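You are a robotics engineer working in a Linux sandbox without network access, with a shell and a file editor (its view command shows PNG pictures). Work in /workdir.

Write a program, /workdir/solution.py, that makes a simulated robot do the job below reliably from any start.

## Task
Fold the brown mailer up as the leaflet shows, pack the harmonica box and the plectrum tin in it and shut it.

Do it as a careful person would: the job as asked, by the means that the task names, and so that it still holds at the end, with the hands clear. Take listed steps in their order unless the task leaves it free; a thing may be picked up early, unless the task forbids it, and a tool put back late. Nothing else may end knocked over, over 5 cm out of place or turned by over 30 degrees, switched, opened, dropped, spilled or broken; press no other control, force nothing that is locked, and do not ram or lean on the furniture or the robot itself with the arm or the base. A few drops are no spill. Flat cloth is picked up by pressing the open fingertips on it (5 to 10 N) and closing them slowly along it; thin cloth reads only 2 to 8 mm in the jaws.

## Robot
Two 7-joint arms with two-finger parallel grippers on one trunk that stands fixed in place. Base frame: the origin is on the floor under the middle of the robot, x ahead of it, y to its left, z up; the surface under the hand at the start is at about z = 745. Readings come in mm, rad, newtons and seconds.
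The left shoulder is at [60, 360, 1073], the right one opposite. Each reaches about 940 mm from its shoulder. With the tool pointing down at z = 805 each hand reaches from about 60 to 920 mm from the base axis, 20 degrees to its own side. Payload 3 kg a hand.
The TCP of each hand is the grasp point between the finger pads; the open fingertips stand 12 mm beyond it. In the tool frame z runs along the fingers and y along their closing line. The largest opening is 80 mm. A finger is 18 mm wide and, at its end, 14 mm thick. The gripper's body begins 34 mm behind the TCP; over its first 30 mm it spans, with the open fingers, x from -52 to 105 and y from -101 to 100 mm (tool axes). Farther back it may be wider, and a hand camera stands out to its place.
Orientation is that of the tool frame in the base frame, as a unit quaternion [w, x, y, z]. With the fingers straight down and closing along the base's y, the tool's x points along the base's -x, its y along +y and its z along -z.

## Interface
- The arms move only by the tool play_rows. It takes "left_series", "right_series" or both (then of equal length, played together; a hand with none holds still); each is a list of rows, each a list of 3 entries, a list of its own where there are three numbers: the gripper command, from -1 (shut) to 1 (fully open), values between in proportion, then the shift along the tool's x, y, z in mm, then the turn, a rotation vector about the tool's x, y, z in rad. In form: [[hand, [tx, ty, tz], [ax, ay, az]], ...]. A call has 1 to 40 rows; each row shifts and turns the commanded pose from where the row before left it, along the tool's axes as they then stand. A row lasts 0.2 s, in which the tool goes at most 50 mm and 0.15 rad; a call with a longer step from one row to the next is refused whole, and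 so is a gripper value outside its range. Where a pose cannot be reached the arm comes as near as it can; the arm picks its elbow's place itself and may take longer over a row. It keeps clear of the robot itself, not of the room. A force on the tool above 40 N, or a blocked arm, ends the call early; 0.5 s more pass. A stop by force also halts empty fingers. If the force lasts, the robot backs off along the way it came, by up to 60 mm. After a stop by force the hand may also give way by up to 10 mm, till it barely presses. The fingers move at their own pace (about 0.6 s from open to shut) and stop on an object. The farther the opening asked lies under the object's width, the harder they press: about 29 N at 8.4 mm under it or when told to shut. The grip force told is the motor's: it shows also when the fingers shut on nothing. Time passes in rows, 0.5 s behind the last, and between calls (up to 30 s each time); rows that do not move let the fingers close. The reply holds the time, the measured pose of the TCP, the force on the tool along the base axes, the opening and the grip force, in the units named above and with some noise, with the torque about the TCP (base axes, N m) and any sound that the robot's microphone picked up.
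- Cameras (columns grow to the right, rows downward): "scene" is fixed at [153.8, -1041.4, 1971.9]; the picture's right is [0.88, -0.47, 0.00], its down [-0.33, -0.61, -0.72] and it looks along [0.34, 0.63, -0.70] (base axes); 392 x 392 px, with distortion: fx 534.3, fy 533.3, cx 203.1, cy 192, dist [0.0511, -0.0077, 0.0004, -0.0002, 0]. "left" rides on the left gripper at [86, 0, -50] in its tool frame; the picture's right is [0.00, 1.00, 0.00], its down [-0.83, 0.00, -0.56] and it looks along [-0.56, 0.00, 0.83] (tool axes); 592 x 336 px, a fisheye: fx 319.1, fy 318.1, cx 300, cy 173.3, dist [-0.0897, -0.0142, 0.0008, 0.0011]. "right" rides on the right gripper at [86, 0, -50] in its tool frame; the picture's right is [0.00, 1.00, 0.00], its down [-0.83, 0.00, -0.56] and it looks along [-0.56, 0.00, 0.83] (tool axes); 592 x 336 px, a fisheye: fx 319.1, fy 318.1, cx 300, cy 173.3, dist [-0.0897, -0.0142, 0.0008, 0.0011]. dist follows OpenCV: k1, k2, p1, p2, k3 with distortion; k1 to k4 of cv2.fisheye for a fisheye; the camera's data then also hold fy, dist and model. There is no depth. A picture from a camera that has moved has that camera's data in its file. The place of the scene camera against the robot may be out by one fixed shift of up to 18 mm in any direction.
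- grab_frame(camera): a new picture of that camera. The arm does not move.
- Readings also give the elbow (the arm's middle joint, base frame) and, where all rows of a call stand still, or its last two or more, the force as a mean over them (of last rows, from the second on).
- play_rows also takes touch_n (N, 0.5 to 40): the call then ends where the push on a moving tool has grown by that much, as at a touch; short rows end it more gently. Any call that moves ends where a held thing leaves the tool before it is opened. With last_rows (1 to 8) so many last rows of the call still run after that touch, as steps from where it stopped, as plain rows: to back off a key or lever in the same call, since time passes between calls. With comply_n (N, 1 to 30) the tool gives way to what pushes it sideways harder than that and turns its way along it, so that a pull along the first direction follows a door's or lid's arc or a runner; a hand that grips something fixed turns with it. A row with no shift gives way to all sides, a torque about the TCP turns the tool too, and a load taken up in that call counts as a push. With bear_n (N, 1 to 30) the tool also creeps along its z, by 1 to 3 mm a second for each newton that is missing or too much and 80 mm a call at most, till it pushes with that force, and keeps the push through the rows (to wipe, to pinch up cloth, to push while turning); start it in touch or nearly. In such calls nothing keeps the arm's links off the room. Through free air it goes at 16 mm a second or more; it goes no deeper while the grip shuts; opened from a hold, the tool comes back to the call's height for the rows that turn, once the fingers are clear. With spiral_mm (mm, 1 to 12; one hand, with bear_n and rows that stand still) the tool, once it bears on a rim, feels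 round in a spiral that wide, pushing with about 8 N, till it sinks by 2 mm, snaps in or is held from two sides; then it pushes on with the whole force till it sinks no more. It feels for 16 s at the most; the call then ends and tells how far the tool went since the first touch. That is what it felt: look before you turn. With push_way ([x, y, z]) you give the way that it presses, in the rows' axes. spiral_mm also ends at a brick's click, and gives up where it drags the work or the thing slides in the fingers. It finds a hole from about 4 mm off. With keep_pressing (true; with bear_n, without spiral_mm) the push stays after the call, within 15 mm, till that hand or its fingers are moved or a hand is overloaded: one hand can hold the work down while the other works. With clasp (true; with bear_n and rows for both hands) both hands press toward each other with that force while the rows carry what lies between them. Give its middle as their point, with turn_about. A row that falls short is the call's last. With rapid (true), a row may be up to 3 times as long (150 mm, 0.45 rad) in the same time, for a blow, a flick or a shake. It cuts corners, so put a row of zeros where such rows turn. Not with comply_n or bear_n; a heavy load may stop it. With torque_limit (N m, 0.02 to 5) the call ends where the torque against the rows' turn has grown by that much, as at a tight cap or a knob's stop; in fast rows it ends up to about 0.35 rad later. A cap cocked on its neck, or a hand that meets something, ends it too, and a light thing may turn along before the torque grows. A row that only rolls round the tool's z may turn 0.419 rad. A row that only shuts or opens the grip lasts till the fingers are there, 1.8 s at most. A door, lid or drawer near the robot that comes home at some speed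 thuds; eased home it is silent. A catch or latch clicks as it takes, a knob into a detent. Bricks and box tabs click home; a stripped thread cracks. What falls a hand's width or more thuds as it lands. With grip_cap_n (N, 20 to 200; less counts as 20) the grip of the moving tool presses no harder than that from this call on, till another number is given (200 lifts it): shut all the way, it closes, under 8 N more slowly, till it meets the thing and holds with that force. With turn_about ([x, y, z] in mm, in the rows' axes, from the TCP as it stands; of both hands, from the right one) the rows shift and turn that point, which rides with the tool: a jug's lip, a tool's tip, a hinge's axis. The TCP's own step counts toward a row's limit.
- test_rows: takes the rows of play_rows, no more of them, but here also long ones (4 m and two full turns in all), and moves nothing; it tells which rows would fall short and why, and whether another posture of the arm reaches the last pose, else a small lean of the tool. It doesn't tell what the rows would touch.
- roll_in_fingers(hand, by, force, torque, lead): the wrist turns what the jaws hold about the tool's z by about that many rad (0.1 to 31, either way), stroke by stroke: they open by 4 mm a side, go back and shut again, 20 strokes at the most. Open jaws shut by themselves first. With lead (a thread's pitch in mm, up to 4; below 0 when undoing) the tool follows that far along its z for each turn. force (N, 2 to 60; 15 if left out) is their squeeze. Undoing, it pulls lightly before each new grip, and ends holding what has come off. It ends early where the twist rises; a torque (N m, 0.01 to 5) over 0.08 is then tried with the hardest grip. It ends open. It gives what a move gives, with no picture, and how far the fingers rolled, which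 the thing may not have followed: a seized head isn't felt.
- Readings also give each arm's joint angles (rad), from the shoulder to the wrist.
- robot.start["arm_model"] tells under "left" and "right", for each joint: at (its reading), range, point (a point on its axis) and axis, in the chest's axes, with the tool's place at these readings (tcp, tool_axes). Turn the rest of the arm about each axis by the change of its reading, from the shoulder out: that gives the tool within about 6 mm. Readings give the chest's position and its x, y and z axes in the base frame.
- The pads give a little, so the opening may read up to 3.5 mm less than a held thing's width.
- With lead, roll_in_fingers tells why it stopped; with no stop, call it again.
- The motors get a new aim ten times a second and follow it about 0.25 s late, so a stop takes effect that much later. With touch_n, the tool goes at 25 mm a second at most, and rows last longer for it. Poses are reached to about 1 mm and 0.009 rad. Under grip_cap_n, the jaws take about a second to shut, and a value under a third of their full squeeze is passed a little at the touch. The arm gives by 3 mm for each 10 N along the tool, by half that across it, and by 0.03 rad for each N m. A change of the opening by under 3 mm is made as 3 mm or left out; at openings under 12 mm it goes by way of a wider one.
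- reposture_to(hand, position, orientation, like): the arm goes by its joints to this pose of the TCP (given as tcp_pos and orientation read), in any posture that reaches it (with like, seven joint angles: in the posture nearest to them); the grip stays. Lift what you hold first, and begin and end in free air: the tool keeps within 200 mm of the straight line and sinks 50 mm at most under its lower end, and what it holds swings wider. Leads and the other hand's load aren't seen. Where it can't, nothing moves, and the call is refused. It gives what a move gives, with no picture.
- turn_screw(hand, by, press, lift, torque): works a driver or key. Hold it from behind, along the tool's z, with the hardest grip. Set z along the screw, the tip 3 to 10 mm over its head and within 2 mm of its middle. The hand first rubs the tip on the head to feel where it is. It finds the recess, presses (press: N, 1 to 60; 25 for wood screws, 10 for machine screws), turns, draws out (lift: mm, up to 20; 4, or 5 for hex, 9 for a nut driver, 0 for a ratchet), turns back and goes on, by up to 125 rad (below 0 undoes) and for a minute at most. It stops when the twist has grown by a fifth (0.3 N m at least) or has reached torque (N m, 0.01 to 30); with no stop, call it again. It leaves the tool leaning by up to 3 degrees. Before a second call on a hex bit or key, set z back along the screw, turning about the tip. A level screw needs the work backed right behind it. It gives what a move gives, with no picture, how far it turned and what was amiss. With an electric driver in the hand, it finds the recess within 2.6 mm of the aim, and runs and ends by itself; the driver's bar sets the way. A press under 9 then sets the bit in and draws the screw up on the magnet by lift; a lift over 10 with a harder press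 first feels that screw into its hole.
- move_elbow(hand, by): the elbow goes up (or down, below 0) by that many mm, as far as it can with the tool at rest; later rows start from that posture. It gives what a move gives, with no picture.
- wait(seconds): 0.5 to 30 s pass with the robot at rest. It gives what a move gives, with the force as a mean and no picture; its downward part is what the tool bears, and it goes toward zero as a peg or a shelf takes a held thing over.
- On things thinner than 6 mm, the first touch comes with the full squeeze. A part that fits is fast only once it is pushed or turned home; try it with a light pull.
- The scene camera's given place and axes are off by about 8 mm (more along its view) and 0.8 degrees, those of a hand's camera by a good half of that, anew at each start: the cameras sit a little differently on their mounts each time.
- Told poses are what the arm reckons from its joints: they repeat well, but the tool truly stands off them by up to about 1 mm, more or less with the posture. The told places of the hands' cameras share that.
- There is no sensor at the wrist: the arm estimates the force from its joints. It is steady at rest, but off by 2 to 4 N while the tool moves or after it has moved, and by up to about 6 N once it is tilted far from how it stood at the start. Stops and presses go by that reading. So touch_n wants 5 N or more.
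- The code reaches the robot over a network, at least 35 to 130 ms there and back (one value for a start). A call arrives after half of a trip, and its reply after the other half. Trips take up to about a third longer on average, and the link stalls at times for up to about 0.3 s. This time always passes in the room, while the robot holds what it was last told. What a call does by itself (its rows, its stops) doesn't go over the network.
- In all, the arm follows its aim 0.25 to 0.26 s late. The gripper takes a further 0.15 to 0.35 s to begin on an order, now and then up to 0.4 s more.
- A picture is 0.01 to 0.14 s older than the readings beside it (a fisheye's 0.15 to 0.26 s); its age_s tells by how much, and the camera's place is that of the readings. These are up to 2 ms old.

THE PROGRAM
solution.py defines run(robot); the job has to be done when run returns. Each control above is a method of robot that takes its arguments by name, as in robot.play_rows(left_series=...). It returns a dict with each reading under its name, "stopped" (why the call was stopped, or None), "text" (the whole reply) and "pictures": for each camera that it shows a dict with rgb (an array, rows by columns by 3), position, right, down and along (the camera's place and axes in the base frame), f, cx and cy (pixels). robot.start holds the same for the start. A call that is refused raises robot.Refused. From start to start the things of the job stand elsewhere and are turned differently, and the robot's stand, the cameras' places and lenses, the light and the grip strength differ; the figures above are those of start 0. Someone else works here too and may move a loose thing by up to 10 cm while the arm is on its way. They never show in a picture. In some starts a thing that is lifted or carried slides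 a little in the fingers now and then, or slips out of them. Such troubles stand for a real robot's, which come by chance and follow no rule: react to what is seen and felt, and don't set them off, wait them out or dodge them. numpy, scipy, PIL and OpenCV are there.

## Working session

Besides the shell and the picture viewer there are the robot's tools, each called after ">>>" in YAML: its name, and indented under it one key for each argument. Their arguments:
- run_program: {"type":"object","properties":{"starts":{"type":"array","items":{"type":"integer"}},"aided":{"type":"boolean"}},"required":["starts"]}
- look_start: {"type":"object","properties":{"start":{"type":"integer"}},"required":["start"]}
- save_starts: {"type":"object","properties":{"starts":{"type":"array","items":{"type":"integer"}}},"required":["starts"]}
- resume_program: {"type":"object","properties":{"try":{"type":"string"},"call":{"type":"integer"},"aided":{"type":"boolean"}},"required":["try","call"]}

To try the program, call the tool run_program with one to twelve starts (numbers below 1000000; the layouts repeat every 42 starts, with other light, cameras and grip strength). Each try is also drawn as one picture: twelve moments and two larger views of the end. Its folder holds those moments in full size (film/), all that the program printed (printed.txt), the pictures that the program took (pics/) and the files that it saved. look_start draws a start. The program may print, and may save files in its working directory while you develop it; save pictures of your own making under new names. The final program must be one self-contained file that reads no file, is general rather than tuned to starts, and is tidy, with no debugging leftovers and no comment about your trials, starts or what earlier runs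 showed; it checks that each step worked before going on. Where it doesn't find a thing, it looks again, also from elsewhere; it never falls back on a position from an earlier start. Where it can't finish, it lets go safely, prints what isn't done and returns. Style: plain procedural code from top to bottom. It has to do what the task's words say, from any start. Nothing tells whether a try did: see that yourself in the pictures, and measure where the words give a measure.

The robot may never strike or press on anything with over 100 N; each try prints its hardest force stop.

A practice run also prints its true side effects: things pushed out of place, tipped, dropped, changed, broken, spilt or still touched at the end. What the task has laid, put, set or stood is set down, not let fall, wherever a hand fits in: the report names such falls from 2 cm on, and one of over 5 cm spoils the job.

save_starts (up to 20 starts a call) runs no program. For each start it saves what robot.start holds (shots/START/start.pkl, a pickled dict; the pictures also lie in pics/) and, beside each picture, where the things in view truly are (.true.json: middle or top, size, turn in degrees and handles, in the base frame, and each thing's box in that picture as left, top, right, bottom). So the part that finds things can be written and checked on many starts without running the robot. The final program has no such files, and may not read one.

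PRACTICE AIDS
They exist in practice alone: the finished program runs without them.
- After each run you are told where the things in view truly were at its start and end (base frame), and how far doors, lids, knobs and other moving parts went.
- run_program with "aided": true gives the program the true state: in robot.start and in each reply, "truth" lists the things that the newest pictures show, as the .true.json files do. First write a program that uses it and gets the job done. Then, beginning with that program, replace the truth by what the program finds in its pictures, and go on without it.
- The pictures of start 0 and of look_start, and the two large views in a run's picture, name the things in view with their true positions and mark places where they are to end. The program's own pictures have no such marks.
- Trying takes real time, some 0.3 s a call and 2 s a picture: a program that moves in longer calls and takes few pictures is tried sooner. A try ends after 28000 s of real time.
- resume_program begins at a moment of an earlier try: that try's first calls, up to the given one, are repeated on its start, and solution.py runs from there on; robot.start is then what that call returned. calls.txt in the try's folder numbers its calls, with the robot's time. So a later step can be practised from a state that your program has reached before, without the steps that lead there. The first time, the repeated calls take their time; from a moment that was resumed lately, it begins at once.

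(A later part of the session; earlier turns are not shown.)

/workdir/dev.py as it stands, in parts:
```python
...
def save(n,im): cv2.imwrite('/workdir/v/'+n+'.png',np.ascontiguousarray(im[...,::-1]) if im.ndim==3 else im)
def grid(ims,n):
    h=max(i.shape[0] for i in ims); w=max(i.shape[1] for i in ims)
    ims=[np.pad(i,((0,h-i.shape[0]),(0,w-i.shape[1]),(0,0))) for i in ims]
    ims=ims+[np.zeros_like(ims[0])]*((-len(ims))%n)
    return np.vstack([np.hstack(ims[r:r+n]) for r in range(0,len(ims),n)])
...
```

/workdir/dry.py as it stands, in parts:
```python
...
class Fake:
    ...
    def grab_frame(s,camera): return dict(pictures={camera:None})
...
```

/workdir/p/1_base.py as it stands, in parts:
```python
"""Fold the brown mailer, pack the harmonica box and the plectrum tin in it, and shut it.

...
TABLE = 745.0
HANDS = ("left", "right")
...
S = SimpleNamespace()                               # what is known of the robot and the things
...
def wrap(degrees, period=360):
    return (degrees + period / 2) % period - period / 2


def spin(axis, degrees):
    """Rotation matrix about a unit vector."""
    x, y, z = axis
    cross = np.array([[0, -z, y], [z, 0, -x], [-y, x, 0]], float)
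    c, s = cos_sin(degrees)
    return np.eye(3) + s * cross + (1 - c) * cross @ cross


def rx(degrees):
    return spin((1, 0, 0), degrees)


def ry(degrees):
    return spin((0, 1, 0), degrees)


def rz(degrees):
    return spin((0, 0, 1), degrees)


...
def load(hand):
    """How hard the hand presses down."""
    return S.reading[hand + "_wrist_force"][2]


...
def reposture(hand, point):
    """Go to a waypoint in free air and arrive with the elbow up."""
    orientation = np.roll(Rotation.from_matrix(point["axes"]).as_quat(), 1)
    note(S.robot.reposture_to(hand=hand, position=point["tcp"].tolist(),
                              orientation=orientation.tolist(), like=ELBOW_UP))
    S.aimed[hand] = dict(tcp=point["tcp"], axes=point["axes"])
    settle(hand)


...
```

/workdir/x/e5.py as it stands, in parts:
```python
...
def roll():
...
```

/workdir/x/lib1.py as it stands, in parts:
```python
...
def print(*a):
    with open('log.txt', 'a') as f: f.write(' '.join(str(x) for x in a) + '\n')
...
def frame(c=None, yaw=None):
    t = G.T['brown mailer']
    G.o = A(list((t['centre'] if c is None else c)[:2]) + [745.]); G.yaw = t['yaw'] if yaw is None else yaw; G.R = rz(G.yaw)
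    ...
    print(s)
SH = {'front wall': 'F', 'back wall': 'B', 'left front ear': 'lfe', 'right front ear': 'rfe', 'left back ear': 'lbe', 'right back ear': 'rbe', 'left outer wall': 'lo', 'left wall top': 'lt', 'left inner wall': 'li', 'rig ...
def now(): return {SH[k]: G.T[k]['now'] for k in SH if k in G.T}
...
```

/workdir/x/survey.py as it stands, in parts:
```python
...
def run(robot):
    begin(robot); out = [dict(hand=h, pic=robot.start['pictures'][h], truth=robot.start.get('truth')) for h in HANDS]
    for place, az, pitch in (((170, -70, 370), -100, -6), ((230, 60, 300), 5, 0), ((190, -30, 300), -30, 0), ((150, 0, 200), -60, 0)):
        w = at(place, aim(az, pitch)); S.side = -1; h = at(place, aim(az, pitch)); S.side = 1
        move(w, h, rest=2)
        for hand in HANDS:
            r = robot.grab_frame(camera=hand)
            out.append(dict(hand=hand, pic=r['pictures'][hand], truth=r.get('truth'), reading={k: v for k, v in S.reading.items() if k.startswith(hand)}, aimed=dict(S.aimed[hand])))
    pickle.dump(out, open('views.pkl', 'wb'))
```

View /workdir/v/a.png

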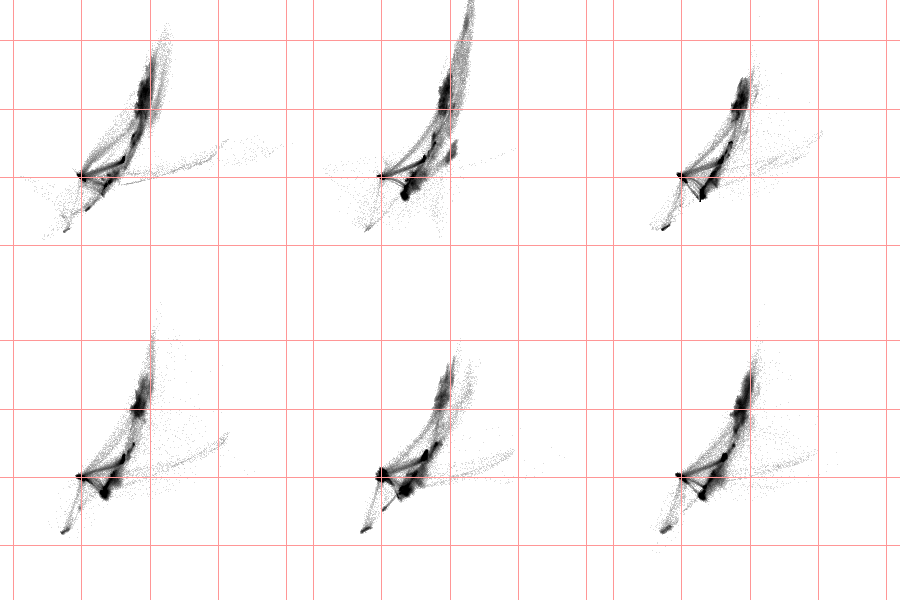

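```bash
cd /workdir/p && cat > 2_sight.py <<'EOF'
# ---------------------------------------------------------------- the shapes of the things

def rectangle(x0, x1, y0, y1):
    return [(x0, y0), (x1, y0), (x1, y1), (x0, y1)]


def mailer_panels():
    """The flat blank: each panel's parent, a point and the axis of its crease, and its outline."""
    ear = [(85, 59.5), (136, 59.5), (136, 101), (112, 116), (85, 116)]
    wing = [(77, 122), (95, 127), (112, 142), (130, 168), (130, 203), (77, 222)]
    tuck = [(-72, 229.5), (72, 229.5), (72, 270), (66, 280), (56, 286), (-56, 286), (-66, 280), (-72, 270)]
    panels = {
        "floor": (None, None, None, rectangle(-88, 88, -56.5, 56.5)),
        "front": ("floor", (0, -56.5, 0), (-1, 0, 0), rectangle(-85, 85, -119, -56.5)),
        "back": ("floor", (0, 56.5, 0), (1, 0, 0), rectangle(-85, 85, 56.5, 120)),
        "lid": ("back", (0, 120, 0), (1, 0, 0), rectangle(-77, 77, 120, 229.5)),
        "tuck": ("lid", (0, 229.5, 0), (1, 0, 0), tuck),
    }
    for side, sign in (("right ", 1), ("left ", -1)):
        for name, parent, crease, outline in (
                ("front ear", "front", 85, [(x, -y) for x, y in ear]),
                ("back ear", "back", 85, ear),
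                ("wing", "lid", 77, wing),
                ("outer", "floor", 88, rectangle(88, 151.5, -58, 58)),
                ("top", side + "outer", 151.5, rectangle(151.5, 158, -53, 53)),
                ("inner", side + "top", 158, [(158, -53), (218.3, -50), (218.3, 50), (158, 53)])):
            panels[side + name] = (parent, (sign * crease, 0, 0), (0, -sign, 0),
                                   [(sign * x, y) for x, y in outline])
    return panels


def face(corners):
    """The edges of a convex face, repeated to make eight."""
    corners = np.array(corners, float)
    return np.resize(np.stack([corners, np.roll(corners, -1, 0)], 1), (8, 2, 3))


def cuboid(length, width, height):
    foot = rectangle(-length / 2, length / 2, -width / 2, width / 2)
    sides = [face([(*a, 0), (*b, 0), (*b, height), (*a, height)]) for a, b in zip(foot, foot[1:] + foot[:1])]
    return np.array(sides + [face([(*corner, height) for corner in foot])])


PANELS = mailer_panels()
PANEL_FACES = {name: np.array([face([(x, y, z) for x, y in panel[3]]) for z in (-1.5, 1.5)])
               for name, panel in PANELS.items()}
SIZES = {"plectrum tin": (79, 51, 19), "harmonica box": (105, 34, 22)}
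ITEM_FACES = {name: cuboid(*size) for name, size in SIZES.items()}


def faces_of(name, state):
    """The faces of a thing in the base frame. The mailer's state holds the angle of each crease."""
    if name in SIZES:
        faces = ITEM_FACES[name] + [0, 0, state.get("z", 0)]
    else:
        tipped = rx(-state.get("tip", 0))
        poses = {"floor": (tipped, [0, 56.5, 1.5] - tipped @ [0, 56.5, 0])}
        for panel, (parent, point, axis, _) in PANELS.items():
            if parent:
                axes, origin = poses[parent]
                folded = axes @ spin(axis, state.get(panel, 0))
                poses[panel] = (folded, origin + (axes - folded) @ point)
        faces = np.concatenate([PANEL_FACES[panel] @ axes.T + origin for panel, (axes, origin) in poses.items()])
    return faces @ rz(state["yaw"]).T + [state["x"], state["y"], TABLE]


# ---------------------------------------------------------------- pictures

# Colours as (log red/green, log green/blue) against the table's own, and how far they may stray.
COLOURS = {"table": ((0, 0), 0.08), "mailer": ((0.33, 0.16), 0.10),
           "plectrum tin": ((0.9, 0.15), 0.36), "harmonica box": ((-0.11, -0.38), 0.15)}
CELL = 4
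GRID = np.stack(np.meshgrid(np.arange(160, 1080, CELL), np.arange(-720, 720, CELL), indexing="ij"), -1)


def make_view(hand, picture):
    """A picture with its colours sorted. A camera's first picture tells how it shows the green table."""
    logs = np.log(cv2.GaussianBlur(picture["rgb"].astype(np.float32), (0, 0), 0.8) + 4)
    chroma = logs[..., :2] - logs[..., 1:]
    lit = logs.mean(2) > 3
    if hand not in S.green:
        tints = chroma[lit & (chroma[..., 0] < 0)]
        S.green[hand] = np.percentile(tints, [30, 50], axis=0).diagonal()
        for radius in (0.15, 0.1, 0.06, 0.06):
            S.green[hand] = np.median(tints[np.linalg.norm(tints - S.green[hand], axis=1) < radius], 0)
    chroma = chroma - S.green[hand]
    masks = {name: lit & (np.linalg.norm(chroma - colour, axis=2) < radius)
             for name, (colour, radius) in COLOURS.items()}
    return dict(picture, hand=hand, chroma=chroma, masks=masks)


def shoot(hand):
    return make_view(hand, S.robot.grab_frame(camera=hand)["pictures"][hand])


def camera(view, mount=None):
    """The place and axes of a view's camera, corrected for how it sits on its mount."""
    mount = S.mount[view["hand"]] if mount is None else mount
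    axes = np.column_stack([view["right"], view["down"], view["along"]])
    return view["position"] + axes @ mount[:3], axes @ rx(mount[3]) @ ry(mount[4]) @ rz(mount[5])


def fisheye(view, angle):
    return angle * np.polyval([*view["dist"][3::-1], 1], angle ** 2)


def pixels_of(view, points):
    eye, axes = camera(view)
    x, y, z = np.moveaxis((points - eye) @ axes, -1, 0)
    radius = np.hypot(x, y) + 1e-9
    scale = fisheye(view, np.minimum(np.arctan2(radius, z), 1.35)) / radius
    return x * scale * view["f"] + view["cx"], y * scale * view["fy"] + view["cy"]


def rays_of(view, pixels):
    """Unit rays through (column, row) pixels, in the camera's axes."""
    flat = (pixels - [view["cx"], view["cy"]]) / [view["f"], view["fy"]]
    radius = np.linalg.norm(flat, axis=1) + 1e-9
    angles = np.linspace(0, 1.35, 200)
    angle = np.interp(radius, fisheye(view, angles), angles)
    return np.column_stack([flat * (np.sin(angle) / radius)[:, None], np.cos(angle)])


def plan_view(views, name, height):
    """For each cell of the grid, how many views show the colour there at that height."""
    points = np.dstack([GRID, np.full(GRID.shape[:2], TABLE + height)])
    maps = [[m.astype(np.float32) for m in pixels_of(view, points)] for view in views]
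    return sum(cv2.remap(view["masks"][name].astype(np.uint8), *m, cv2.INTER_NEAREST) for view, m in zip(views, maps))


def grow(mask, cells):
    return cv2.dilate(mask.astype(np.uint8), cv2.getStructuringElement(cv2.MORPH_ELLIPSE, (2 * cells + 1,) * 2)) > 0


def shrink(mask, cells):
    return ~grow(~mask, cells)


def blobs(mask):
    """The connected parts of a mask, largest first."""
    count, labels, stats, _ = cv2.connectedComponentsWithStats(mask.astype(np.uint8))
    return [labels == 1 + i for i in np.argsort(-stats[1:count, cv2.CC_STAT_AREA])[:4]]


def samples(view, name, centre, reach):
    """Rays near a place that meet the thing (+1), its outline (0) or the ground about it (-1)."""
    colour = np.array(COLOURS[name][0])
    score = view["chroma"] @ colour / (colour @ colour) - 0.55
    thing = shrink(view["masks"][name], 1)
    ground = shrink(view["masks"]["table"] | view["masks"]["mailer"] & (name in SIZES), 1)
    border = grow(thing, 4) & grow(ground, 4)
    outline = []
    for down, right in ((0, 1), (1, 0)):
        after = np.roll(score, (-down, -right), (0, 1))
        rows, columns = np.nonzero(border & (score * after < 0))
        part = score[rows, columns] / (score - after)[rows, columns]
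        outline.append(np.column_stack([columns + right * part, rows + down * part]))
    eye, axes = camera(view)
    toward = (np.array([*centre, TABLE + 10]) - eye) @ axes
    groups = []
    for pixels, most in ((np.argwhere(thing)[:, ::-1], 150), (np.vstack(outline), 450), (np.argwhere(ground)[:, ::-1], 300)):
        rays = rays_of(view, pixels)
        rays = rays[np.linalg.norm(np.cross(rays, toward), axis=1) < reach]
        groups.append(np.random.default_rng(0).permutation(rays)[:most])
    return view, np.vstack(groups), np.repeat([1, 0, -1], [len(rays) for rays in groups])


def misfits(faces, sampled, mounts=None):
    """By how many pixels each sample disagrees with the silhouette of the faces."""
    errors = []
    for view, rays, labels in sampled:
        eye, axes = camera(view, mounts[view["hand"]] if mounts else None)
        edges = (faces - eye) @ axes
        normals = np.cross(edges[:, :, 0], edges[:, :, 1])
        inward = np.where(np.sum(normals[:, 0] * edges.mean((1, 2)), 1) < 0, -1, 1)
        normals *= inward[:, None, None] / np.linalg.norm(normals, axis=2, keepdims=True)
        outside = -(normals @ rays.T).min(1).max(0) * view["f"]
        errors.append(np.where(labels == 0, outside, np.maximum(labels * outside, 0)))
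    return np.concatenate(errors)


def badness(errors, scale):
    return np.mean(errors ** 2 / (errors ** 2 + scale ** 2))


def solve(errors_at, start, spread, scales):
    """Robust least squares from coarse to fine, drawn toward the start by its spread."""
    values, prior = start.copy(), np.diag(1 / spread ** 2)
    for scale in scales:
        errors = errors_at(values)
        slopes = np.array([errors_at(values + step) - errors for step in 0.05 * np.eye(len(values))]) / 0.05
        weighted = slopes / (2 * scale * (1 + (errors / scale) ** 2)) ** 2
        values -= np.linalg.solve(weighted @ slopes.T + prior, weighted @ errors + prior @ (values - start))
    return values


def fit(name, guess, spread, sampled, coarse=15):
    """The state near a guess that suits the samples best, and the share of its outline that they miss."""
    def errors_at(values):
        return misfits(faces_of(name, {**guess, **dict(zip(spread, values))}), sampled)

    values = solve(errors_at, np.array([guess.get(key, 0) for key in spread], float),
                   np.array(list(spread.values()), float), np.geomspace(coarse, 1.2, 12))
    errors, labels = errors_at(values), np.concatenate([labels for _, _, labels in sampled])
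    wrong = np.sum(np.abs(errors[labels >= 0]) > 3) + np.sum(errors[labels < 0] > 3)
    return {**guess, **dict(zip(spread, values))}, wrong / max(np.sum(labels >= 0), 1) + (np.sum(labels == 0) < 25)


def best_fit(name, guesses, spread, sampled):
    """Fit from the likeliest of many guesses."""
    ranked = sorted(guesses, key=lambda guess: badness(misfits(faces_of(name, guess), sampled), 12))
    return min((fit(name, guess, spread, sampled) for guess in ranked[:3]), key=lambda result: result[1])


def find_item(name, views, z=0):
    """The state of the tin or the harmonica box, or None if the views do not show it."""
    length, width, height = SIZES[name]
    seen = plan_view(views, name, z + height)
    found = []
    for blob in blobs(shrink(grow(seen >= min(2, len(views) - 1, seen.max()) + (len(views) == 1), 2), 3)):
        x, y = GRID[blob].mean(0)
        if 0.25 < blob.sum() * CELL ** 2 / (length * width) < 3:
            guesses = [dict(x=x, y=y, z=z, yaw=yaw) for yaw in range(0, 180, 15)]
            sampled = [samples(view, name, (x, y), 85) for view in views]
            found.append(best_fit(name, guesses, dict(x=30, y=30, yaw=30), sampled))
    state, missed = min(found, key=lambda result: result[1], default=(None, 1))
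    return state if missed < 0.4 else None


def find_blank(views):
    """The state of the flat blank, or None if the views do not show it."""
    for blob in blobs(shrink(plan_view(views, "mailer", 3) > 0, 2))[:1]:
        middle = GRID[blob].mean(0)
        guesses = []
        for yaw in range(-180, 180, 10):
            x, y = middle - rz(yaw)[:2, 1] * 55
            guesses.append(dict(x=x, y=y, yaw=yaw))
        sampled = [samples(view, "mailer", middle, 270) for view in views]
        state, missed = best_fit("mailer", guesses, dict(x=40, y=40, yaw=15), sampled)
        if missed < 0.6:
            return state
    return None


def calibrate(views, blank):
    """Work out how each camera sits on its hand from views of the blank taken from different sides."""
    sampled = [samples(view, "mailer", (blank["x"], blank["y"]), 300) for view in views]

    def errors_at(values):
        return misfits(faces_of("mailer", dict(zip(("x", "y", "yaw"), values))), sampled,
                       dict(left=values[3:9], right=values[9:]))

    values = solve(errors_at, np.r_[blank["x"], blank["y"], blank["yaw"], np.zeros(12)],
                   np.r_[20, 20, 5, [4, 4, 4, 0.5, 0.5, 0.5] * 2], np.geomspace(10, 0.8, 14))
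    S.mount = dict(left=values[3:9], right=values[9:])
    return dict(zip(("x", "y", "yaw"), values))


EOF
cd /workdir && cat > vt.py <<'EOF'
"""offline vision helpers: exec the program parts"""
import sys; sys.path.insert(0,'/workdir')
import pickle, glob, time, dev
for f in sorted(glob.glob('/workdir/p/[12]_*.py')): exec(compile(open(f).read(),f,'exec'))
np.set_printoptions(precision=2,suppress=True,linewidth=150)
L=pickle.load(open('/workdir/layouts.pkl','rb'))
def reset(): S.green={}; S.mount={h:np.zeros(6) for h in HANDS}
def overlay(view,name,state,sampled=None,k=2):
    im=cv2.resize(view['rgb'],None,fx=k,fy=k,interpolation=cv2.INTER_CUBIC)
    if state is not None:
        F=faces_of(name,state).reshape(-1,2,3); t=np.linspace(0,1,8)[None,:,None]; P=F[:,:1]*(1-t)+F[:,1:]*t
        u,v=pixels_of(view,P); cv2.polylines(im,list(np.round(((np.stack([u,v],-1)+.5)*k-.5)*8).astype(np.int32)),False,(255,0,255),1,cv2.LINE_AA,3)
    if sampled is not None:
        _,rays,lab=sampled; eye,ax=camera(view); u,v=pixels_of(view,eye+rays@ax.T*300)
        for a,b,l in zip(u,v,lab): cv2.circle(im,(int((a+.5)*k),int((b+.5)*k)),1,{1:(255,0,0),0:(255,255,0),-1:(0,0,255)}[l],-1)
    return im
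EOF
cat > /tmp/t1.py <<'EOF'
exec(open('/workdir/vt.py').read())
for d in sorted(glob.glob('/workdir/runs/041*')):
    n=int(d.split('start')[1]); V=pickle.load(open(d+'/views.pkl','rb')); T={t['name']:t for v in V for t in v['truth']}
    reset(); t0=time.time(); views=[make_view(v['hand'],v['pic']) for v in V[2:]+V[:2]]
    def err(s,name,per=360): t=T[name]; return 'None' if s is None else np.array([s['x']-t['centre'][0],s['y']-t['centre'][1],wrap(s['yaw']-t['yaw'],per)])
    b=find_blank(views[:4]); t1=time.time(); print(n,'raw',err(b,'brown mailer'),'%.1fs'%(t1-t0))
    for name,vs in (('4',views[:4]),('8',views[:8]),('4+start',views[:4]+views[8:])):
        S.mount={h:np.zeros(6) for h in HANDS}; t1=time.time(); c=calibrate(vs,b); print('  cal',name,err(c,'brown mailer'),S.mount['left'],S.mount['right'],'%.1fs'%(time.time()-t1))
    print('   single',*[np.round([s['x']-c['x'],s['y']-c['y'],s['yaw']-c['yaw'],m],1) for s,m in (fit('mailer',c,dict(x=10,y=10,yaw=5),[samples(v,'mailer',(c['x'],c['y']),300)],5) for v in views[4:8])])
    t1=time.time(); print('   items',*[err(find_item(k,vs),k,180) for k in SIZES for vs in (views[:4],views[4:6])],'%.1fs'%(time.time()-t1))
dev.save('a',overlay(views[4],'mailer',c,samples(views[4],'mailer',(c['x'],c['y']),300)))
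EOF
python3 /tmp/t1.py
```

```text
53 raw [-0.61 -0.69  0.23] 0.7s
  cal 4 [ 0.25 -0.79  0.38] [-0.49 -2.03  3.18  0.46  0.68  0.24] [-2.12 -2.17  0.88 -0.27  0.03  0.03] 0.5s
  cal 8 [ 0.29 -0.78  0.4 ] [-1.94 -2.27  2.79  0.44  0.84  0.22] [-1.86 -4.53  1.21 -0.54  0.02  0.02] 0.8s
  cal 4+start [ 0.28 -0.98  0.33] [-2.91 -2.31  2.58  0.42  0.91  0.33] [-0.95 -3.29 -0.06 -0.34 -0.08  0.06] 0.6s
   single [-0.5 -0.1  0.   0. ] [-0.4 -0.1  0.   0. ] [ 0.1 -0.2 -0.   0.1] [ 0.1  0.6 -0.   0.1]
   items [-1.97 -1.    0.17] [-3.32 -0.15 -0.29] [-1.45 -0.43 -0.2 ] [-1.49 -0.97 -0.34] 0.5s
56 raw [-1.8  -3.66  0.67] 0.7s
  cal 4 [ 0.03 -0.99  0.57] [ 1.77 -0.71 -4.52 -0.06  0.39 -0.16] [-2.19 -1.23  9.27 -0.56 -0.02 -0.09] 0.4s
  cal 8 [-0.   -0.96  0.45] [ 3.42 -2.03 -4.05 -0.23  0.19 -0.15] [-2.46 -0.72  9.35 -0.49 -0.   -0.02] 0.7s
  cal 4+start [ 0.36 -1.17  0.39] [ 4.24 -1.09 -4.7  -0.15  0.07  0.01] [-1.78 -1.16  8.94 -0.52 -0.1   0.  ] 0.7s
   single [-0.6  0.  -0.1  0.1] [-0.4  0.1  0.   0. ] [ 0.1  0.2 -0.1  0.1] [-0.7  0.  -0.   0.1]
   items [-1.11 -0.27 -0.03] [-2.43  0.79 -0.58] [-1.16 -1.71  0.11] [-1.   -4.57  2.89] 0.4s
64 raw [1.62 1.43 0.18] 0.6s
  cal 4 [0.62 0.84 0.24] [ 0.62  4.27  4.86  0.46 -0.02  0.12] [-2.98 -3.56 -4.87 -0.23 -0.05 -0.08] 0.4s
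  cal 8 [1.05 1.08 0.34] [-0.55  4.22  4.24  0.48  0.12  0.02] [-4.18 -4.14 -4.82 -0.33  0.05 -0.15] 0.7s
  cal 4+start [0.57 0.69 0.29] [-0.05  3.59  4.3   0.43  0.03  0.11] [-2.53 -4.59 -5.41 -0.33 -0.06 -0.16] 0.5s
   single [-1.   0.1 -0.1  0.1] [-0.8 -0.4  0.1  0.1] [-0.2  0.7 -0.1  0.1] [-0.4  1.1  0.1  0. ]
   items [-6.09  4.68  1.11] [-5.16  3.51  2.02] [-0.69  1.05  0.98] [-3.22 -2.5   1.44] 0.4s
69 raw [ 0.81 -1.42  0.39] 0.6s
  cal 4 [-1.73 -0.48  0.07] [-0.8  -1.62  3.93  0.17 -0.15  0.27] [ 6.89  0.48  5.44  0.02  0.45 -0.11] 0.4s
  cal 8 [-1.76 -0.62  0.09] [-1.52 -2.04  4.24  0.1  -0.04  0.26] [ 8.1  -0.09  5.49 -0.02  0.35 -0.1 ] 0.7s
  cal 4+start [-1.48 -0.85 -0.05] [ 1.21 -1.66  3.56  0.13 -0.42  0.35] [ 7.99 -1.43  5.72 -0.13  0.35 -0.01] 0.6s
   single [-0.3  0.4 -0.2  0.1] [-0.3 -0.8  0.1  0. ] [ 0.2  0.5 -0.1  0.1] [-0.4 -0.4  0.1  0. ]
   items [-4.04 -1.99 -0.04] [-5.16 -0.1  -0.29] [-4.23 -2.6  -0.4 ] [-3.3  -1.48 -1.82] 0.4s
70 raw [-4.07  7.83  0.37] 0.6s
  cal 4 [-1.17  0.67 -0.12] [ 4.99  3.92  6.34 -0.26  0.03  0.61] [-6.23  0.36  4.33 -0.27 -0.04 -0.22] 0.4s
  cal 8 [-0.9   0.81 -0.09] [ 4.84  1.06  6.46 -0.57  0.08  0.57] [-7.16 -0.58  4.46 -0.37  0.04 -0.2 ] 0.7s
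  cal 4+start [-0.99  0.78 -0.2 ] [ 5.69  1.86  6.48 -0.49 -0.05  0.63] [-5.44  0.16  3.97 -0.28 -0.11 -0.2 ] 0.6s
   single [ 0.1 -0.4  0.   0.1] [-0.6  0.2  0.   0. ] [ 0.4 -0.3 -0.   0.1] [0.2 0.9 0.1 0. ]
   items [-6.31  2.53 -1.11] [-6.54  2.93  0.51] [-1.45  0.11  0.66] [-3.22 -2.91  1.61] 0.4s
81 raw [-0.99 -2.53  0.17] 0.6s
  cal 4 [-0.45 -0.6   0.18] [-1.47  4.15  0.37  0.52  0.52 -0.09] [1.97 0.43 3.83 0.01 0.07 0.04] 0.4s
  cal 8 [-0.48 -0.57  0.21] [-1.72  3.86  0.38  0.5   0.56 -0.11] [ 3.21 -0.52  3.27 -0.12 -0.09 -0.04] 0.6s
  cal 4+start [-0.54 -0.78  0.11] [-1.04  3.79 -0.01  0.47  0.48 -0.03] [ 3.12 -1.06  3.06 -0.15 -0.07  0.07] 0.5s
   single [-0.6  0.3 -0.1  0. ] [-0.3  0.  -0.   0. ] [-0.5  0.6 -0.1  0. ] [-0.5  0.4  0.1  0. ]
   items [-4.01 -0.05 -0.8 ] [-5.38 -0.49 -0.8 ] [-2.23  0.03  1.01] [-2.77 -1.28  1.49] 0.4s
```

View /workdir/v/a.png

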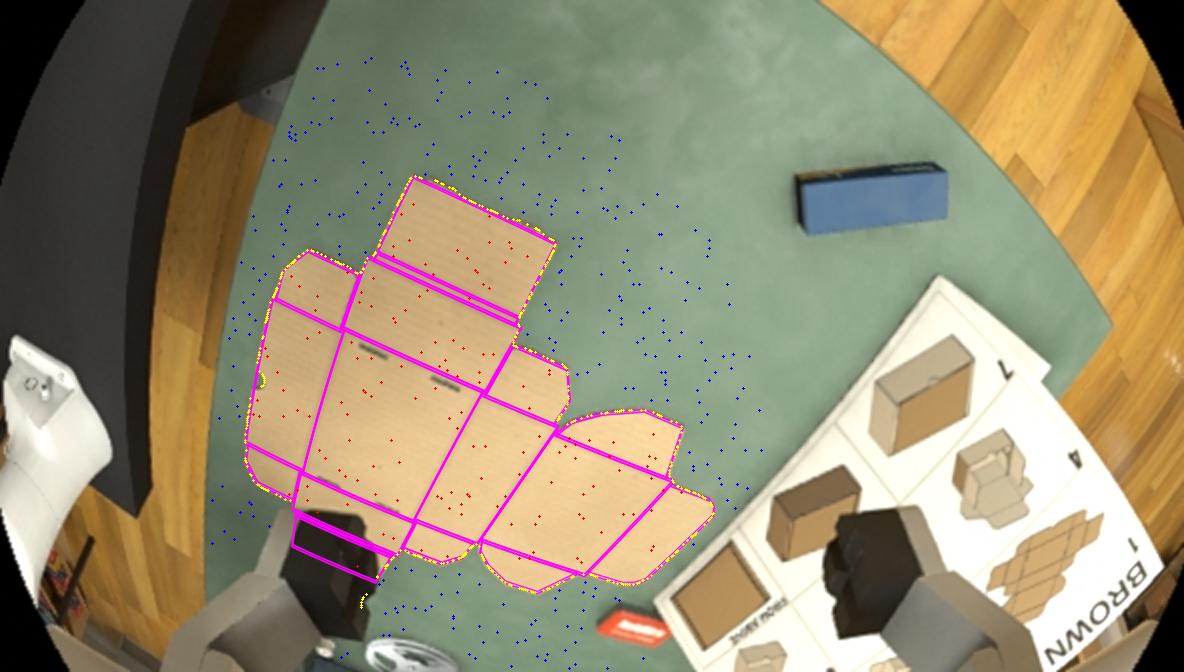

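```bash
cd /workdir && cat > /tmp/t2.py <<'EOF'
exec(open('/workdir/vt.py').read())
ims=[]
for d in sorted(glob.glob('/workdir/runs/041*'))[2:5]:
    n=int(d.split('start')[1]); V=pickle.load(open(d+'/views.pkl','rb')); T={t['name']:t for v in V for t in v['truth']}
    reset(); views=[make_view(v['hand'],v['pic']) for v in V[2:]]
    c=calibrate(views[:4],find_blank(views[:4]))
    for k,idx in (('plectrum tin',(1,3,5)),('harmonica box',(0,2,4))):
        t=T[k]; s=dict(x=t['centre'][0],y=t['centre'][1],yaw=t['yaw'])
        for i in idx:
            v=views[i]; im=overlay(v,k,s,samples(v,k,(s['x'],s['y']),85),3); u,w=pixels_of(v,np.array(t['centre'],float)); im=np.pad(im,((100,100),(100,100),(0,0)))
            ims.append(im[max(0,int(w*3)):int(w*3)+200,max(0,int(u*3)):int(u*3)+200])
dev.save('a',dev.grid(ims,6))
EOF
python3 /tmp/t2.py
```

```text
(no output)
```

View /workdir/v/a.png

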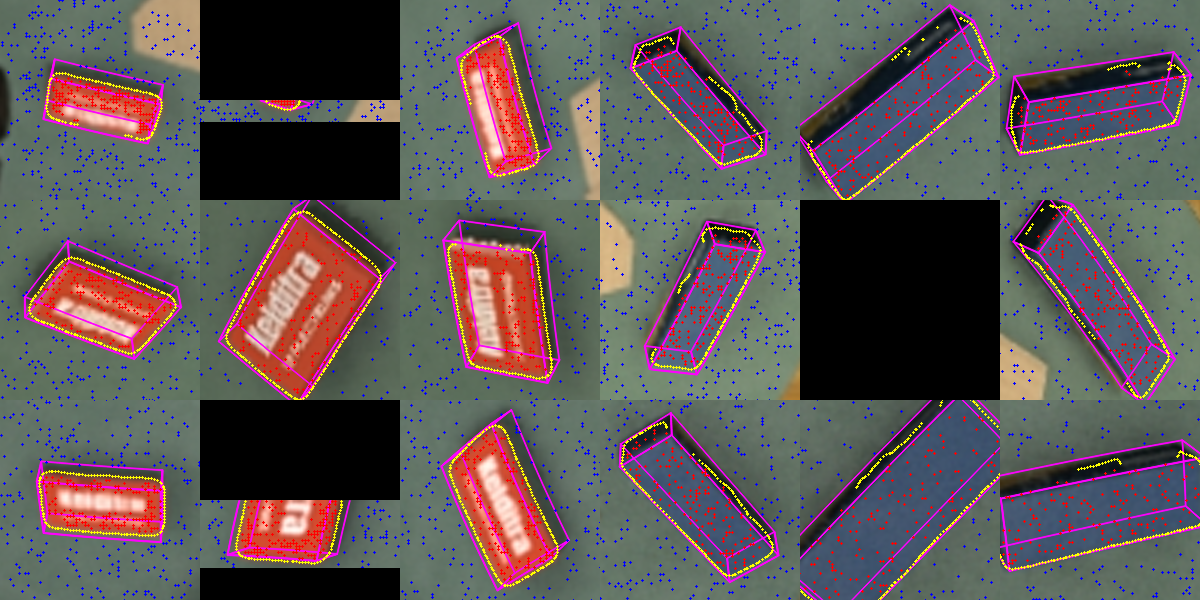

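```bash
cd /workdir && tail -22 runs/040_start198/log.txt | cut -c1-170; cut -c1-150 runs/037_start198/log.txt | tail -32; cut -c1-150 runs/039_start198/log.txt | tail -40
```

```text
0 392s behind |l F0,0,0 > F=89 B=89 rfe=90 rbe=90 lo=90 lt=81 li=98 ro=90 rt=84 ri=95 L=-55 lw=93 rw=93 T=52
1 395s L-10 T66 |l F1,0,1 > L=-8 T=62
2 397s L18 T76 |l F-1,-2,1 > L=20 T=71
3 399s L40 T94 |l F-1,-3,2 w50.4 > L=44 T=92
4 401s L54 T112 |l F0,-4,4 w54.2 > L=60 T=110
5 402s L66 T111 |l F-2,-3,2 > L=70
64.1070618020746 62.33669613035356
6 404s L75 |l F0,-1,2 > L=75 T=100
7 405s L83 |l F-1,-1,4 > L=83 T=96
8 406s L90 |l F-1,-1,2 > L=91 T=89
9 407s L92 |l F-2,-2,5 > 
10 409s ease |l F0,-2,-1 > 
11 412s off |l F-1,0,2 > 
12 416s later |l F0,-1,1 |r F2,0,17 > 
#### end shut -1 t=415.5 F=89 B=90 rfe=90 rbe=90 lo=90 lt=81 li=98 ro=90 rt=84 ri=95 L=92 lw=93 rw=93 T=88
0 235s tilt |l F0,-3,0 |r F1,1,6 w2.9 > F=91 B=88 lfe=78 lbe=87 rbe=90 ro=90 rt=84 ri=95 L=6 M3,1,22 y0 t14
1 236s under |l F-3,-3,1 > lo=-3 M3,1,22 y0 t14
2 238s down |r F5,-3,6 w2.9 > lo=10 lt=11 li=10
3 239s up 45 |l F-1,-2,0 > lfe=86 lo=35 M0,2,1 y0 t0
4 241s up 90 |l F-1,-2,0 > lfe=89 lbe=89 lo=85 lt=7 li=6
#### end roll_up -1 t=241.3 F=91 B=88 lfe=89 lbe=89 rbe=90 lo=85 lt=7 li=6 ro=90 rt=84 ri=95 L=6
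5 244s over 45 |l F-2,-1,2 > lo=90 lt=30 li=14
6 246s over 90 |l F-2,-2,2 > lt=75 li=11
7 248s over 120 |l F0,-2,2 elb255,-260 > lt=99 li=14
8 249s over 135 |l F0,-2,1 elb244,-260 > li=32
9 251s close 34 |l F1,-1,3 elb234,-260 > li=46
10 252s close 26 |l F1,-1,2 elb235,-260 > li=56
11 253s close 18 |l F3,-2,2 w21.8 elb236,-260 > lt=98 li=64
#### end roll_over -1 t=253.1 F=91 B=88 lfe=90 lbe=89 rbe=90 lo=89 lt=98 li=64 ro=90 rt=84 ri=95 L=6
12 256s lean |l F5,-1,4 e2,1,2 elb227,-260 > 
13 258s pinch |l F1,-4,11 e1,1,3 w13.2 elb229,-260 > lt=72 li=108
14 260s upright |l F-2,-3,11 e-1,1,3 w9.4 > lt=71 li=109
   !! ['heard: click, click']
15 263s palm |l F-1,-3,17 e-1,2,6 w9.6 elb258,-261 > lt=81 li=99
16 266s off |l F0,-1,0 > L=4
#### end latch -1 t=265.7 F=91 B=89 lfe=90 lbe=90 rbe=90 lo=90 lt=81 li=98 ro=90 rt=84 ri=95 L=4
0 319s at tuck |r F1,0,0 > F=91 B=89 lfe=90 rbe=90 lo=90 lt=81 li=98 ro=90 rt=84 ri=95 L=3 lw=93 rw=93
1 321s grip |r F2,0,1 w2.9 > T=-2
2 323s back 40 |r F-1,-1,4 w2.9 > B=85 L=-34 T=37
3 325s back 85 |r F0,-2,2 w2.9 > L=-80 T=83
4 327s back 108 |r F-2,-1,4 w2.9 > L=-104 T=106
5 329s rest |r F0,-2,-1 e0,0,-3 w2.9 > L=-54 T=55
6 332s off |r F0,1,2 > B=89 T=53
#### end tuck 1 t=331.5 F=91 B=89 lfe=90 rbe=90 lo=90 lt=81 li=98 ro=90 rt=84 ri=95 L=-54 lw=93 rw=93 T=53
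plectrum tin [274.5 189.6   9. ] -72.0 [79.0, 51.0, 19.0]
7 338s has it |r F1,-1,2 w50.4 > 
8 340s lifted |r F0,0,0 w50.4 > 
9 343s over |r F0,-1,1 w50.4 > 
10 344s down |r F-1,1,3 w50.4 > L=-86
    plectrum tin [-0.2  4.  23. ] 0.0 0
11 346s let go |r F1,-1,2 > 
    plectrum tin [-0.2  4.  12. ] 0.0 0
12 349s before |r F0,0,1 > L=-55
13 351s pushed |r F2,-3,1 > 
    plectrum tin [ 0.4 31.1 12. ] 0.0 0
14 355s off |r F1,0,0 > 
#### end tin 1 t=354.6 F=91 B=89 lfe=90 rbe=90 lo=90 lt=81 li=98 ro=90 rt=84 ri=95 L=-55 lw=93 rw=93 T=52
   home right [ 0.2 -0.2  0.   2.7  0.   0.7  0.3] [  81.8 -352.8 1399. ] 2.1s
15 366s top hold |r F4,-4,20 > 
#### end turn_top -1 t=365.8 F=90 B=89 lfe=90 rbe=90 lo=90 lt=81 li=98 ro=90 rt=84 ri=95 L=-55 lw=93 rw=93 T=52
16 370s free |l F0,0,0 e1,-3,-4 > 
#### end free_top 1 t=370.4 F=90 B=89 lfe=90 rbe=90 lo=90 lt=81 li=98 ro=90 rt=84 ri=95 L=-55 lw=93 rw=93 T=52
harmonica box [213.5 119.   11. ] 17.0 [105.0, 34.0, 22.0]
17 377s has it |l F-1,-2,0 e0,-1,-3 w33.1 > 
18 379s lifted |l F1,-1,0 e2,-3,-5 w33.1 > 
19 382s over |l F0,0,-1 e1,-2,-7 w33.1 > 
20 384s down |l F-4,1,20 e0,2,2 w33.1 > L=-74
    harmonica box [ -0.1 -17.   32. ] 0.0 3
21 386s let go |l F0,-1,3 e0,2,3 > F=89 L=-68
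    harmonica box [ -0.1 -17.   14. ] 0.0 0
22 389s off |l F0,-2,1 e1,-3,-4 > L=-55
    harmonica box [ -0.1 -17.   14. ] 0.0 0
    plectrum tin [-0.5 29.  12. ] 1.0 0
#### end harmonica -1 t=389.2 F=89 B=89 lfe=90 rbe=90 lo=90 lt=81 li=98 ro=90 rt=84 ri=95 L=-55 lw=93 rw=93 T=52
```

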